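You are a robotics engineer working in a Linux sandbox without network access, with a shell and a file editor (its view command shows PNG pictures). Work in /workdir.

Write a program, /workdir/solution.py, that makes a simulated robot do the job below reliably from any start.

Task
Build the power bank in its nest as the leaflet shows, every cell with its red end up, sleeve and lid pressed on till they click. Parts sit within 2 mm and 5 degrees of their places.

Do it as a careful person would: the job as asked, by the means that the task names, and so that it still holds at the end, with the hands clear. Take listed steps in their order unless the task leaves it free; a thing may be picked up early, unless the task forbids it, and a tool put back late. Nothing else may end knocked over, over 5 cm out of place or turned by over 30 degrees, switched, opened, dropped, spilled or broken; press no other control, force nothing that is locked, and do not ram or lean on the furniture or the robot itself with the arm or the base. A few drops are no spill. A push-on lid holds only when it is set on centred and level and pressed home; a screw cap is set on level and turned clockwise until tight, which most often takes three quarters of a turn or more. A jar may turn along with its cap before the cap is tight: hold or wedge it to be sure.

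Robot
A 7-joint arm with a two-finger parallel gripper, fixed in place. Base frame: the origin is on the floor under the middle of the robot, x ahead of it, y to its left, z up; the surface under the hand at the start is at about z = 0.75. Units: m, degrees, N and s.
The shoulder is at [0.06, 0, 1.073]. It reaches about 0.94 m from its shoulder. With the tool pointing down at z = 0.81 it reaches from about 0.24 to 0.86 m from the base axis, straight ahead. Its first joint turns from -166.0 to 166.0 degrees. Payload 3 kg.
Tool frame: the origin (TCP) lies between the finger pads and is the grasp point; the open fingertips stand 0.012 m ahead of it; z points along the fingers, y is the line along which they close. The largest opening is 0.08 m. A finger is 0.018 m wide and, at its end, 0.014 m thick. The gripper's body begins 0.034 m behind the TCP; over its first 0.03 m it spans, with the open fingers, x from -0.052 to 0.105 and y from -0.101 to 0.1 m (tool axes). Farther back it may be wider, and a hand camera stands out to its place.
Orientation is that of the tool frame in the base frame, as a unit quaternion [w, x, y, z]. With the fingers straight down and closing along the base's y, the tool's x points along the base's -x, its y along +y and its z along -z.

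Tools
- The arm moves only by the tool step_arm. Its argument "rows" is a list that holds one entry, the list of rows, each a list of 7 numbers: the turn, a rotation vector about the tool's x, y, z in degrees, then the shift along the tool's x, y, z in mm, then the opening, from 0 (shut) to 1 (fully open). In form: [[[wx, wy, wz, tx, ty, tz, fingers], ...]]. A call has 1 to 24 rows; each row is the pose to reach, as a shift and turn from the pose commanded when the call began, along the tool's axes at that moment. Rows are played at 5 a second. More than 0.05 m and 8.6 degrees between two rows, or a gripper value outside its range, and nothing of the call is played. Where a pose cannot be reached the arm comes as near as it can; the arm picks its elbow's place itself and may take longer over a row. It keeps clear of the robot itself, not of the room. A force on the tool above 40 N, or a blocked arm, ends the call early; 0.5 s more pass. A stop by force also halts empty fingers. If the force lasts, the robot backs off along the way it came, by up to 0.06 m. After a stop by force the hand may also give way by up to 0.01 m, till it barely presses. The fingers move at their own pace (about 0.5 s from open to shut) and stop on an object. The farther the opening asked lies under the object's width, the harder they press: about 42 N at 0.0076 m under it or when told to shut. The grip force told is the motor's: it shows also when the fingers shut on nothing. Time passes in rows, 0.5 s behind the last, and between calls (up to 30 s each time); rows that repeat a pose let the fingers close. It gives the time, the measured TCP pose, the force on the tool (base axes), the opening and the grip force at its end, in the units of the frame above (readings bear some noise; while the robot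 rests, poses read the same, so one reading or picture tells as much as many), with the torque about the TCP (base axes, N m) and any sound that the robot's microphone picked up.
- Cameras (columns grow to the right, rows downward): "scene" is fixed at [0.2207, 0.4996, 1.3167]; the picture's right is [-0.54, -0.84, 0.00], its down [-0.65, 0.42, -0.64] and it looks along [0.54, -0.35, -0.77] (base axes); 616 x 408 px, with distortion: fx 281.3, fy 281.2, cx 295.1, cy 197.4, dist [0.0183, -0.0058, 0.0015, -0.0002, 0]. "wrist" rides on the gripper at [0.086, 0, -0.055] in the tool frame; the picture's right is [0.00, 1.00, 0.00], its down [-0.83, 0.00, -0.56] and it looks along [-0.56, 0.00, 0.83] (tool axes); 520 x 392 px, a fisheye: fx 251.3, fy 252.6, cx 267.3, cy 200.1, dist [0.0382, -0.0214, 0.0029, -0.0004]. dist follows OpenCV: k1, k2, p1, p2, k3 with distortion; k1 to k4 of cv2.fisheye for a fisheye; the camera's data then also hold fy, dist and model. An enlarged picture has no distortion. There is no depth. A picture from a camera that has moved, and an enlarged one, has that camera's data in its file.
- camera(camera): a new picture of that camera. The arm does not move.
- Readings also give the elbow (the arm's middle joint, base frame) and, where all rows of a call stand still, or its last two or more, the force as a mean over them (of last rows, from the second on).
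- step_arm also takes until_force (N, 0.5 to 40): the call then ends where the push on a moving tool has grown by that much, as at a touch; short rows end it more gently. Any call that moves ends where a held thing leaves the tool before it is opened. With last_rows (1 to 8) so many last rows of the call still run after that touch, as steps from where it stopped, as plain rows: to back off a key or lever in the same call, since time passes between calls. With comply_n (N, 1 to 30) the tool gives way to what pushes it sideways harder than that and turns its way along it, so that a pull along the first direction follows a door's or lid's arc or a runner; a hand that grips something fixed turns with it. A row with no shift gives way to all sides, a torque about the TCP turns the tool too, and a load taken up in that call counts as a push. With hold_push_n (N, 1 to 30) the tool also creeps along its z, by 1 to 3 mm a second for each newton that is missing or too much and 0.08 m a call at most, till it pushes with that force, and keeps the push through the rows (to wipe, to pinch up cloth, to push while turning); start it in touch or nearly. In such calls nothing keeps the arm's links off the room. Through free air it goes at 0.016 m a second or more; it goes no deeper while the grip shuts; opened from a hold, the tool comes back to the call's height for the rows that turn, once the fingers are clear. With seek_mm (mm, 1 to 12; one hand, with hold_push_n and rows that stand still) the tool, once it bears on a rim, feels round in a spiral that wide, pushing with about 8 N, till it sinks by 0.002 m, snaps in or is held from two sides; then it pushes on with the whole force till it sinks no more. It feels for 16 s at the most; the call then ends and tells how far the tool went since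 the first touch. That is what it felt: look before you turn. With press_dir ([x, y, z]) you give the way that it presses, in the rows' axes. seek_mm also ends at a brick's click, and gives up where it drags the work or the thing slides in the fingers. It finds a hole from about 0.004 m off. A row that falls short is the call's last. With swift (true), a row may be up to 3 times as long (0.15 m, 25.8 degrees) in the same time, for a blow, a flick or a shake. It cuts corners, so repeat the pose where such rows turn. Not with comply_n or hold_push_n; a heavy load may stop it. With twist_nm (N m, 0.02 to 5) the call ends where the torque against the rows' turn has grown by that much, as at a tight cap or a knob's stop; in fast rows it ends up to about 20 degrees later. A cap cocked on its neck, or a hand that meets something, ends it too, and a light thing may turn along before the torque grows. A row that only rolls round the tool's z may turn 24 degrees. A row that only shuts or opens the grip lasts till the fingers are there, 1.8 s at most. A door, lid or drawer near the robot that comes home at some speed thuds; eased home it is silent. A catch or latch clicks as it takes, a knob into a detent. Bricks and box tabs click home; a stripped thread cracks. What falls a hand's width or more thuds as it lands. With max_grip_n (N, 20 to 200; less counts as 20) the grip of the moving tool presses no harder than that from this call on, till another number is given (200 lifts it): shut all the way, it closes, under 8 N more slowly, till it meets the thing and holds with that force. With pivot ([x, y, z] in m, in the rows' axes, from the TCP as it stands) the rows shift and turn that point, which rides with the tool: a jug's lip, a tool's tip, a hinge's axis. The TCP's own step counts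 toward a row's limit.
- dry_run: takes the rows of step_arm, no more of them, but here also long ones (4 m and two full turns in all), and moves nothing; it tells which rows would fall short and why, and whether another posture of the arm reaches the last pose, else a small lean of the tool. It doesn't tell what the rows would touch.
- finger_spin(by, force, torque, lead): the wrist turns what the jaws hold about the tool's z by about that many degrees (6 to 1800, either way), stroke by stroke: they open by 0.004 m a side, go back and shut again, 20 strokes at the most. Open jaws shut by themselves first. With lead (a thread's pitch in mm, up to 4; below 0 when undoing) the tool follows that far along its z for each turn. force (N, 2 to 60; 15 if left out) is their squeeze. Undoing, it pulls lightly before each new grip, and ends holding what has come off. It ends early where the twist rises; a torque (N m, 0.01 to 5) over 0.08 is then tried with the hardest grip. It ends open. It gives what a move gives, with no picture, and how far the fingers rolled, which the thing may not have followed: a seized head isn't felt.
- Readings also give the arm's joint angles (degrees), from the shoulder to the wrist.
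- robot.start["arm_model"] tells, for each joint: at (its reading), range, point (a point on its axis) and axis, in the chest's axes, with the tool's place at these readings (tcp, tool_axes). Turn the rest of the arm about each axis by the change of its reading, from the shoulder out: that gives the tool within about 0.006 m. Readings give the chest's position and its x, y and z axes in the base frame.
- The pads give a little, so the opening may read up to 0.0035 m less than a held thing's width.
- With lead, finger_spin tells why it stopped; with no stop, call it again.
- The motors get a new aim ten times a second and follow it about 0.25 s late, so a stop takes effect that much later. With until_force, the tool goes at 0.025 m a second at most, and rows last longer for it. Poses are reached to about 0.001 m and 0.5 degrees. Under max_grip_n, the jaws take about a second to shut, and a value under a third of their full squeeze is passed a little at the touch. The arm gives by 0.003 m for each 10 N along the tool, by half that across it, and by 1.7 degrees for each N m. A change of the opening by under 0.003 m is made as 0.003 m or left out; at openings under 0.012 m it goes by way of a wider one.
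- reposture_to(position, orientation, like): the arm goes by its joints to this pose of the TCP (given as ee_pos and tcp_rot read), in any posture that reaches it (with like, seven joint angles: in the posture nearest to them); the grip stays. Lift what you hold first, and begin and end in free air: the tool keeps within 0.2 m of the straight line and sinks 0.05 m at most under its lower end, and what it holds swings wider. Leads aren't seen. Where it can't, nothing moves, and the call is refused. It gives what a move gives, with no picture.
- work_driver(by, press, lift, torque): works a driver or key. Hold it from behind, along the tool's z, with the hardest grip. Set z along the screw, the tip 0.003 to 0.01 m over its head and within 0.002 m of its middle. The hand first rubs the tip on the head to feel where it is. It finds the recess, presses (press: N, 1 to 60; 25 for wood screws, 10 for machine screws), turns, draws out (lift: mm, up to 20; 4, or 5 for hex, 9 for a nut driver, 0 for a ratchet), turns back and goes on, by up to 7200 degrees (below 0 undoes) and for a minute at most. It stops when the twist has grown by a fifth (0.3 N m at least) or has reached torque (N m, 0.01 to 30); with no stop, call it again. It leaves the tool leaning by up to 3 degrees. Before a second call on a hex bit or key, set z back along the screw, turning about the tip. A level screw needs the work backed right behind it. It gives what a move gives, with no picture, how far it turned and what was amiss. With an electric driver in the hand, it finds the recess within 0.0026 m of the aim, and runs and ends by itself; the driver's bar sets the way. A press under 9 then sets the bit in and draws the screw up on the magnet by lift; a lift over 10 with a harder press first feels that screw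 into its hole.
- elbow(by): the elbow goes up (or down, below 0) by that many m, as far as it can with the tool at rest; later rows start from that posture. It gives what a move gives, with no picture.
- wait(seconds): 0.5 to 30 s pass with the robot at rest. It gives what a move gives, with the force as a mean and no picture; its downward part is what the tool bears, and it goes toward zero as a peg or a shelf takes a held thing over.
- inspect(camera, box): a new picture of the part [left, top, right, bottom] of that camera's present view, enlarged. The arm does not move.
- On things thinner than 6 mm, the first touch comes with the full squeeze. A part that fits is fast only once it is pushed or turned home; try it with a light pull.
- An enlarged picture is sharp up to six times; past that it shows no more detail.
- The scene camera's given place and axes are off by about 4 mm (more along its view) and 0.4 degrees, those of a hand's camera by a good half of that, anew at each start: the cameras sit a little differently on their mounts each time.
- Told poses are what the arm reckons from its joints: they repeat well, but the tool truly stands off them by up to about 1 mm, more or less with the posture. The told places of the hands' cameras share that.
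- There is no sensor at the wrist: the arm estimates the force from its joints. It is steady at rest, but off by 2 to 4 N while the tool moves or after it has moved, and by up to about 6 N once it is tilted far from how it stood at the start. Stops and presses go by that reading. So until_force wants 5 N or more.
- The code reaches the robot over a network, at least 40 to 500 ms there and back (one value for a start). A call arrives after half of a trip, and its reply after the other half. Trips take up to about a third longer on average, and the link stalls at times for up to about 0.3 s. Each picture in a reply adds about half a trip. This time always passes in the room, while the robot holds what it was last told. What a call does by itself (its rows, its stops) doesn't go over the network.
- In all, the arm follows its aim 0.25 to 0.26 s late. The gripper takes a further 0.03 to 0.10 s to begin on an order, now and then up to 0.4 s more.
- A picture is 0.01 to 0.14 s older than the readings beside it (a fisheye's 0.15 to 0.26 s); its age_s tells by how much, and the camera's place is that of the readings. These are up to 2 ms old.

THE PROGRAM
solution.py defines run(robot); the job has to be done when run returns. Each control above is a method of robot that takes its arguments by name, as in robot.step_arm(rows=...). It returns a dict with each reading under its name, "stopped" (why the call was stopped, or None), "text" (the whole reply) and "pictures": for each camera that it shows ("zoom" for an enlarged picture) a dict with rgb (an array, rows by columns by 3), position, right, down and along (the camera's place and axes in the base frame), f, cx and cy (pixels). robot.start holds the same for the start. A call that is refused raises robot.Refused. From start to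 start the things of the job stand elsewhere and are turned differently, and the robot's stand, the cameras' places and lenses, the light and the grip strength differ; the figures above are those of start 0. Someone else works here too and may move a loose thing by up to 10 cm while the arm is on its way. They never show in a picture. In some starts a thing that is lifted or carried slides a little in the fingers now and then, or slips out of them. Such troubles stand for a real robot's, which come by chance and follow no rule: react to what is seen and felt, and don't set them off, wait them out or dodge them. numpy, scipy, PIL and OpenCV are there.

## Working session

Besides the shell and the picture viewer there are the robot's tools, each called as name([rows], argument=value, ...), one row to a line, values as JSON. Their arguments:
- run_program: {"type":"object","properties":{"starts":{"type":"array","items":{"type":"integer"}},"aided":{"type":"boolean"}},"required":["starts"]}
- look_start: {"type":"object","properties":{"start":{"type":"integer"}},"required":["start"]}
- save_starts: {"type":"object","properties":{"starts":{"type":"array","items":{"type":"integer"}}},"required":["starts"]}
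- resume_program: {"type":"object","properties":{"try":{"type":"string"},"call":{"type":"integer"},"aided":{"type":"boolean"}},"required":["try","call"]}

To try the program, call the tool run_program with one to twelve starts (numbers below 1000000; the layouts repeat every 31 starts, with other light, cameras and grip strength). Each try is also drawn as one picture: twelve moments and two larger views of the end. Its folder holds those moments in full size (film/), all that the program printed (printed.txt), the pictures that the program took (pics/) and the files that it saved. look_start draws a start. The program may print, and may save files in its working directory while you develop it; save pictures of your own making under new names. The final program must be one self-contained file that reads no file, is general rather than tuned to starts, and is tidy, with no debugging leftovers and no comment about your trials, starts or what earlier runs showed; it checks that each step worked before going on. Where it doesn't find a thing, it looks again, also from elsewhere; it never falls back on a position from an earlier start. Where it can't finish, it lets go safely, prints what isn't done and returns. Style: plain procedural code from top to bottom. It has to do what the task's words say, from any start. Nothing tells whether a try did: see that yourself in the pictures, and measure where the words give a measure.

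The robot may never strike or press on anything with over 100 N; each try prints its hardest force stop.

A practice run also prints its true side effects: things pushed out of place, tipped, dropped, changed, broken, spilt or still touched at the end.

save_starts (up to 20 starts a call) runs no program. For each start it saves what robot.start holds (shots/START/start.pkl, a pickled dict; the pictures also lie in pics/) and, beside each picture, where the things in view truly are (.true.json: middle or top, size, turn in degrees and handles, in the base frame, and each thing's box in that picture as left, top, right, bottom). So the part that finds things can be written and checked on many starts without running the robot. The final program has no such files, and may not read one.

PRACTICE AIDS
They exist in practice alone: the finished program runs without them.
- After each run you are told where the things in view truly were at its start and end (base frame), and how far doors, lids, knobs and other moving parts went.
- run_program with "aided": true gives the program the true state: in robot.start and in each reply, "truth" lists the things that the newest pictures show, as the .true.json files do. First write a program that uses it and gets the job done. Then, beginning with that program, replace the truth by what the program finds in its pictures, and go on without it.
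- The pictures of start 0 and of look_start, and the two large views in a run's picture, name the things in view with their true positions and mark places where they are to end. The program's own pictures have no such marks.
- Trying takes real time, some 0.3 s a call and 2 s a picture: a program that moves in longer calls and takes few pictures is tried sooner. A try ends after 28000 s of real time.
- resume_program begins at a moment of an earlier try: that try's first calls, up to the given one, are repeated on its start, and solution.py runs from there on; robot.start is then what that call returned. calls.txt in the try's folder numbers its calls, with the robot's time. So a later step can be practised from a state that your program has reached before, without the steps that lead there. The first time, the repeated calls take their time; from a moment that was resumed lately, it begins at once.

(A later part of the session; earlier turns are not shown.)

```bash
cd /workdir; cat src/70_handle.py
```

```text
# ---------------------------------------------------------------- taking and putting

def in_the_way(job, view, without=None):
    """The boxes of all parts but one, for working out what a picture can't show."""
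    boxes = [box for part in job.built + job.loose if part is not without for box in boxes_of(part.name, part.pose)]
    return boxes + (boxes_of(job.held.name, view.tool @ job.held.pose) if job.held else [])


def among_parts(job, view, without=None):
    """The same view with the nest and all parts but one in the way."""
    return seen_past(view, in_the_way(job, view, without) + boxes_of("nest", job.nest))


def measure(job, part, spread):
    """Looks at a loose part and fits it anew, by its edges and its colour; raises Trouble if it isn't there."""
    view = among_parts(job, with_white(job, look(job, corners_of(part.name, part.pose, 12 * MM))), part)
    fits = []
    for allowed in ([1.5, 1.5, 0.5, 0, 0, 1.5], spread):
        pose, support = fit_part([view], part.name, part.pose, allowed)
        match = cell_match(view, pose) if part.name == "cell" else colour_matches([view], part.name, pose)[0] + 0.4
        note(part.name, pose, support, part.pose); print("   match", round(match, 2))  # DEV
        if support > 0.6 and match > 0.6:
            fits.append((support * min(match, 1)**2, pose))
    if not fits:
        lose(job, part)
        raise Trouble(f"the {part.name} is not where it was")
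    part.pose = max(fits, key=lambda fit: fit[0])[1]


def measure_held(job):
    """Finds how the held part sits between the fingers. Tells whether it could be made out."""
    held = job.held
    view = look(job, corners_of(held.name, job.tool @ held.pose, 10 * MM))
    view.boxes += [box for part in job.built + job.loose for box in boxes_of(part.name, part.pose)]
    spreads = [0.8, 0.5, 0.8, 0.4, 0.7, 0.5], [3, 0.7, 3, 0.6, 4, 0.7], [10, 1, 10, 1.5, 16, 1.5]
    pose, support = likeliest_fit([view], held.name, view.tool @ held.expected, spreads, view.tool @ shift(z=6 * MM))
    note("held " + held.name, inverse(view.tool) @ pose, support, held.pose)  # DEV
    if support > 0.5:
        held.pose = inverse(view.tool) @ pose
        if displacement(held.name, held.pose, held.expected) > 1.2 * MM:
            held.expected = held.pose
    return support > 0.5


def displacement(name, a, b):
    """How far a part's corners move at the most from one pose to another."""
    return np.linalg.norm(corners_of(name, a, 0) - corners_of(name, b, 0), axis=1).max()


def pick(job, part, grasp):
    """Goes to a part, measures it from near by, takes it and lifts it clear."""
    tool = part.pose @ grasp.pose
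    job.failed_grasps.append(tool)
    set_fingers(job, grasp.opening)
    travel(job, backed(tool, 55 * MM), [tool, raised(tool, 30 * MM)])
    for spread in ([10, 10, 0.5, 0, 0, 8], [2, 2, 0.5, 0, 0, 2]):
        before = part.pose
        measure(job, part, spread)
        tool = part.pose @ grasp.pose
        move(job, backed(tool, 28 * MM), 12 * MM, rest=1)
        if displacement(part.name, before, part.pose) < 3 * MM:
            break
    move_exactly(job, backed(tool, 24 * MM), 0.9 * MM)
    lose(job, part)
    if move(job, job.aim @ shift(z=24 * MM), 2.5 * MM, guard=7, rest=1) and distance(job.tool, tool) > 2 * MM:
        move(job, backed(job.aim, 30 * MM), 10 * MM)
        raise Trouble(f"the fingers met something on the way to the {part.name}")
    move_exactly(job, tool, 0.7 * MM)
    if grasp.feels:
        move(job, raised(job.aim, -5 * MM), 0.6 * MM, guard=5)
    set_fingers(job, 0)
    if abs(job.opening - grasp.width + MM) > 2.5 * MM:
        set_fingers(job, grasp.opening)
        move(job, backed(job.aim, 30 * MM), 10 * MM)
        raise Trouble(f"the {part.name} was not gripped")
    job.failed_grasps.pop()
    pose = inverse(job.tool) @ part.pose
    job.held = SimpleNamespace(name=part.name, pose=pose, expected=pose, width=job.opening, origin=part.pose)
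    move(job, raised(job.aim, 30 * MM), 6 * MM)


def let_go(job, place):
    """Opens the fingers a little and draws them back. Gives the part, which is loose again."""
    part, width = part_of(job.held.name, canonical(job.held.name, place)), job.held.width
    job.held = None
    job.loose.append(part)
    set_fingers(job, width + 6 * MM)
    away = withdrawn(job.aim)
    move(job, backed(job.aim, 20 * MM), 5 * MM)
    move(job, away, 15 * MM)
    return part


def tool_for(job, place):
    return place @ inverse(job.held.pose)


def put_down(job, place, anyhow=False):
    """Sets the held part on the bench or in the rack and gives it as a loose part."""
    name = job.held.name
    travel(job, raised(tool_for(job, place), 30 * MM), [tool_for(job, place), withdrawn(tool_for(job, place))])
    if not measure_held(job) and not anyhow:
        raise Trouble(f"the {name} can't be made out in the hand")
    move_exactly(job, raised(tool_for(job, place), 22 * MM), 0.9 * MM)
    if not move(job, raised(job.aim, -18 * MM), 3 * MM, guard=7):
        move(job, raised(job.aim, -7 * MM), 0.8 * MM, guard=5)
    elif not anyhow:
        move(job, raised(job.aim, 30 * MM), 10 * MM)
        raise Trouble(f"something lies where the {name} was to be put")
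    return let_go(job, place)


def carry_out(job, plan):
    """Takes a part and puts it down elsewhere."""
    pick(job, plan.part, plan.grasp)
    put_down(job, plan.place).moves = plan.part.moves + 1


def drag(job, part):
    """Draws a part that can't be taken where it lies into the open."""
    tools = drag_for(job, part)
    if tools is None:
        return
    start, end = tools
    set_fingers(job, 0)
    travel(job, raised(start, 40 * MM), tools)
    move(job, raised(start, 8 * MM), 8 * MM, guard=7)
    touched = move(job, raised(start, -12 * MM), 1.5 * MM, guard=5)
    move(job, shift(*(end - start)[:3, 3]) @ job.aim, 3 * MM, may_stop=ANY_REASON, push=7 if touched else None)
    move(job, raised(job.aim, 40 * MM), 10 * MM)
    part.pose = shift(*(end - start)[:3, 3]) @ part.pose


def lay_aside(job):
    """Puts the held part back where it was taken from, or else on a free place."""
    held = job.held
    part = part_of(held.name, held.origin)
    grasp, boxes = grasp_of(inverse(held.pose), held.width, 0), obstacles(job)
    places = [(0, held.origin)] if distance(held.origin, job.nest) > 0.1 else []
    if held.name == "cell":
        places += free_slots(job, part)
    else:
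        places += free_places(job, part, attitude_of(held.origin), [(way, 1) for way in range(0, 360, 45)], 0.63)
    place, _ = cheapest([(cost, (cost, pose)) for cost, pose in places],
                        lambda place: place[0] + place_cost(job, place[1], grasp, boxes))
    if not place:
        raise Trouble(f"there is no place to lay the {held.name} aside")
    put_down(job, place[1], anyhow=True)


# ---------------------------------------------------------------- work at the nest

def look_at_nest(job):
    """A picture of the nest and of all that is in or over it."""
    parts = [part_of("nest", job.nest)] + job.built + [part for part in job.loose if part is job.unsettled]
    if job.held:
        parts.append(part_of(job.held.name, job.tool @ job.held.pose))
    points = np.concatenate([corners_of(part.name, part.pose, 3 * MM) for part in parts])
    points = points[in_picture(job.lens, project(camera_now(job), points))]
    return look(job, points if len(points) else None)


def arm_error(job, views):
    """The motion from where the nest is to where it seems to be in the arm's present posture."""
    views = [seen_past(view, in_the_way(job, view)) for view in views]
    motion, support = fit_parts(views, [part_of("nest", job.nest)], [1.3, 1.3, 1.3, 0, 0, 0.3])
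    note("arm error", motion @ job.nest, support, job.nest)  # DEV
    return motion if support > 0.6 and distance(motion @ job.nest, job.nest) < 2.5 * MM else np.eye(4)


def release_height(job, seat):
    """How far above its seat the held part has to be let go for the fingers to stay clear."""
    boxes = obstacles(job)
    for height in np.arange(0, 30, 0.25) * MM:
        tool = raised(tool_for(job, seat), height)
        if all(gap_to(apply(tool, finger_points(job.held.width + spare)), boxes).min() > 0.7 * MM
               for spare in (0, 3 * MM, 6 * MM)):
            break
    return height


def lower(job, mouth, seat, entry):
    """Lowers the held part through the mouth, a pose over its seat, as far as the fingers can go with it.
    Tells whether it got there."""
    height = release_height(job, seat)
    start, end = max(entry, height) + 2 * MM, height or -1.5 * MM
    move_exactly(job, raised(tool_for(job, mouth), start))
    touched = move(job, raised(job.aim, max(end - start, -12 * MM)), 1.2 * MM, guard=7, rest=1)
    if not touched and end - start < -12 * MM:
        touched = move(job, raised(seat @ inverse(mouth) @ job.aim, end - start + 12 * MM), 2 * MM, guard=7, rest=1)
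    for _ in range(2):
        left = (job.tool @ job.held.pose)[2, 3] - seat[2, 3] - height
        print(f"lower {job.held.name} release {height*1e3:.1f} left {left*1e3:.1f} touched {touched}", job.reply["contact_force"], (inverse(seat) @ job.tool @ job.held.pose)[:2, 3] * 1e3)  # DEV
        if left < 2.2 * MM:
            return True
        if touched:
            break
        touched = move(job, raised(job.aim, -2.5 * MM), 0.8 * MM, guard=5, rest=1)
    return False


def insert(job, mouth, seat, entry, clear):
    """Brings the held part from a clear height over its seat down onto it; it begins to enter at the entry's
    height. Where it lands on a rim, it is lifted, measured anew and tried a little to the side."""
    error = None
    for dx, dy in ((0, 0), (0, 0), (1, 0), (-1, 0), (0, 1), (0, -1), (1, 1), (-1, -1), (1, -1), (-1, 1)):
        if not measure_held(job):
            raise Trouble(f"the {job.held.name} can't be made out in the hand")
        move(job, raised(tool_for(job, mouth), clear), 8 * MM)
        if not move(job, raised(tool_for(job, mouth), entry + 7 * MM), 5 * MM, guard=9):
            if error is None or dx == dy == 0:
                error = arm_error(job, [look_at_nest(job)])
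            aside = shift(1.3 * MM * dx, 1.3 * MM * dy)
            if lower(job, error @ mouth @ aside, error @ seat @ aside, entry):
                return
        move(job, raised(tool_for(job, mouth), clear), 8 * MM)
    raise Trouble(f"the {job.held.name} does not go in")


def find_in_nest(job, part):
    """Looks at a part in the nest from where the hand is and, but for a cell, also from straight above.
    Tells whether it is there."""
    views = [look_at_nest(job)]
    across = shift(*0.7 * (part.pose - camera_now(job).pose)[:2, 3], 15 * MM)
    if part.name != "cell" and go_if_able(job, across @ job.aim):
        views.append(look_at_nest(job))
    error = arm_error(job, views)
    views = [among_parts(job, view, part) for view in views]
    spreads = [1, 1, 0.6, 0.7, 0.7, 1], [3, 3, 4, 4, 4, 4], [9, 9, 12, 11, 11, 11]
    pose, support = likeliest_fit(views, part.name, error @ part.pose, spreads)
    note("seated " + part.name, inverse(error) @ pose, support, part.pose)  # DEV
    if support < 0.55 or (part.name == "cell" and cell_match(views[0], pose) < 0.6):
        return False
    part.pose = inverse(error) @ pose
    return True


def sits_right(part, seat):
    off = inverse(seat) @ part.pose
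    slack, tilt = (2.5 * MM, 4.5) if part.name == "cell" else (1.6 * MM, 1.8)
    return np.abs(off[:2, 3]).max() < slack and abs(off[2, 3]) < 2.2 * MM and angle_between(off[:3, 2], UP) < tilt


def touch_top(job, part, seat):
    """Sets the fingertips lightly on a part's top."""
    top = apply(part.pose, [0, 0, height_of(part.name)])
    level = shift(*top + 12 * MM * UP) @ turn("z", heading(part.pose[:3, 0]))
    over = min((level @ turn("z", flip) @ DOWN for flip in (0, 180)),
               key=lambda pose: angle_between(pose[:3, 0], job.tool[:3, 0]))
    set_fingers(job, 34 * MM if part.name in SNAP_FITS else 0)
    travel(job, raised(over, 28 * MM), [over])
    move(job, raised(over, 7 * MM), 7 * MM)
    if not move(job, raised(over, seat[2, 3] - part.pose[2, 3] - 11 * MM), 1 * MM, guard=6):
        raise Trouble(f"the {part.name} was not felt")


def nudge(job, part, seat):
    """Slides a part that hangs on a rim over its seat with the fingertips, and pushes it down."""
    touch_top(job, part, seat)
    if part.name != "cell":
        middle, way = part.pose[:3, 3], heading(seat[:3, 0]) - heading(part.pose[:3, 0])
        move(job, raised(job.aim, -2 * MM), rest=1)
        move(job, shift(*seat[:2, 3], middle[2]) @ turn("z", way) @ shift(*-middle) @ job.aim, 0.7 * MM, rest=1)
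    move(job, raised(job.aim, seat[2, 3] - part.pose[2, 3] - 4 * MM), 0.8 * MM, guard=6)
    move(job, raised(job.tool, 50 * MM), 10 * MM)
    set_fingers(job, 60 * MM)
    part.pose = seat


def press_home(job, part):
    """Presses on a part's top with the fingertips, harder and harder, till it clicks or the arm stops."""
    touch_top(job, part, part.pose)
    touching = job.tool
    for _ in range(16):
        print("press", round((job.tool[2, 3] - touching[2, 3]) * 1e3, 1), job.reply["contact_force"])  # DEV
        if job.clicks or move(job, raised(job.aim, -2.2 * MM), rest=1, may_stop=ANY_REASON):
            break
    move(job, raised(touching, 45 * MM), 6 * MM)
```

run_program(starts=[129,148], aided=true)

```text
start 129: the program ran to its end; ended at 3252 s after 1813 calls; force stops 0; side effects: none; picture: runs/014_start129/film.png
truly, at the start (base frame, m): contact plate middle [0.74, 0.4, 0.762], turned -90.0 degrees; cell spacer middle [0.598, 0.536, 0.76], turned 14.0 degrees; battery cell middle [0.625, 0.446, 0.763], turned -90.0 degrees; battery cell middle [0.625, 0.411, 0.763], turned -90.0 degrees; battery cell middle [0.625, 0.377, 0.763], turned -90.0 degrees; battery cell middle [0.625, 0.344, 0.763], turned -90.0 degrees; battery cell middle [0.625, 0.309, 0.763], turned -90.0 degrees; battery cell middle [0.625, 0.276, 0.763], turned -90.0 degrees; contact cap middle [0.884, 0.326, 0.756], turned 99.0 degrees; socket board middle [0.593, 0.215, 0.758], turned 38.0 degrees; metal sleeve middle [0.701, 0.024, 0.776], turned -22.0 degrees; power bank lid middle [0.884, 0.224, 0.755], turned 149.0 degrees
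truly, at the end (base frame, m): phone back middle [0.75, 0.706, 0.786], turned -90.0 degrees; phone chassis middle [0.75, 0.706, 0.782], turned -90.0 degrees; cracked camera middle [0.801, 0.723, 0.786], turned -90.0 degrees; scrap tray middle [0.82, 0.851, 0.76], turned -90.0 degrees
TROUBLE (stress) cap [-120. -100.   14.] z [-0.  0.  1.] 116.8
TROUBLE (stress) lid [ -39. -108.   48.] z [-0.  0.  1.] 191.2
TROUBLE (stress) plate [-6. 39. 34.] z [ 0. -0.  1.] 286.8
TROUBLE (nudge) plate
Trouble: the cell is not where it was.
TROUBLE (stress) cell [-15.  18.  48.] z [0.  0.1 1. ] 730.5
TROUBLE (stress) cell [-51. -14.  50.] z [-0.3  0.8  0.5] 999.7
TROUBLE (stress) cell [-89.   4.  43.] z [-0.9  0.5 -0. ] 1152.0
TROUBLE (stress) cell [-118.    9.   34.] z [-0.9  0.5  0. ] 1265.5
TROUBLE (stress) sleeve [ -95. -211.   46.] z [ 0.7 -0.2  0.7] 2178.7
Trouble: no lid is to be seen.
Trouble: no lid is to be seen.
Trouble: no lid is to be seen.
Trouble: no lid is to be seen.
Trouble: no lid is to be seen.
Trouble: no lid is to be seen.
Trouble: no lid is to be seen.
Not done: lid.

start 148: the program ran to its end; ended at 1964 s after 1032 calls; force stops 0; side effects: none; picture: runs/014_start148/film.png
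truly, at the start (base frame, m): contact plate middle [0.69, 0.35, 0.762], turned -90.0 degrees; cell spacer middle [0.807, 0.105, 0.76], turned 93.0 degrees; battery cell middle [0.575, 0.396, 0.763], turned -90.0 degrees; battery cell middle [0.575, 0.361, 0.763], turned -90.0 degrees; battery cell middle [0.575, 0.327, 0.763], turned -90.0 degrees; battery cell middle [0.575, 0.294, 0.763], turned -90.0 degrees; battery cell middle [0.575, 0.259, 0.763], turned -90.0 degrees; battery cell middle [0.575, 0.226, 0.763], turned -90.0 degrees; contact cap middle [0.839, 0.346, 0.756], turned 31.0 degrees; socket board middle [0.672, -0.058, 0.758], turned -169.0 degrees; metal sleeve middle [0.563, 0.038, 0.776], turned 37.0 degrees; power bank lid middle [0.572, -0.081, 0.755], turned 170.0 degrees; power bank foot middle [0.715, 0.185, 0.762], turned -90.0 degrees
truly, at the end (base frame, m): socket board middle [0.716, 0.186, 0.836], turned 90.0 degrees; metal sleeve middle [0.715, 0.185, 0.804], turned 90.0 degrees; power bank lid middle [0.715, 0.185, 0.84], turned 90.0 degrees; power bank foot middle [0.715, 0.185, 0.762], turned -90.0 degrees; leaflet middle [1.021, 0.174, 0.883], turned -98.0 degrees
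TROUBLE (stress) cap [107. 129.  22.] z [ 0.1 -0.1  1. ] 123.8
TROUBLE (stress) plate [-9. 58. 35.] z [ 0. -0.  1.] 186.1
TROUBLE (stress) spacer [ 78. -68.  26.] z [-0. -0.  1.] 300.2
TROUBLE (stress) cell [-172.   40.   43.] z [ 1. -0. -0.] 414.2
TROUBLE (stress) cell [-146.   79.   44.] z [-0.1 -1.   0. ] 484.1
Trouble: the cell slipped out of the fingers.
Trouble: the cell slipped out of the fingers.
TROUBLE (stress) cell [-79. -16.  65.] z [-0.8  0.6 -0.1] 762.2
TROUBLE (stress) cell [ 11. -21.  24.] z [ 0. -0.  1.] 893.5
Trouble: the cell slipped out of the fingers.
TROUBLE (nudge) cell
TROUBLE (stress) sleeve [  33. -131.   17.] z [ 0. -0.  1.] 1636.1
Trouble: the sleeve slipped out of the fingers.
Done: the power bank is built.
```

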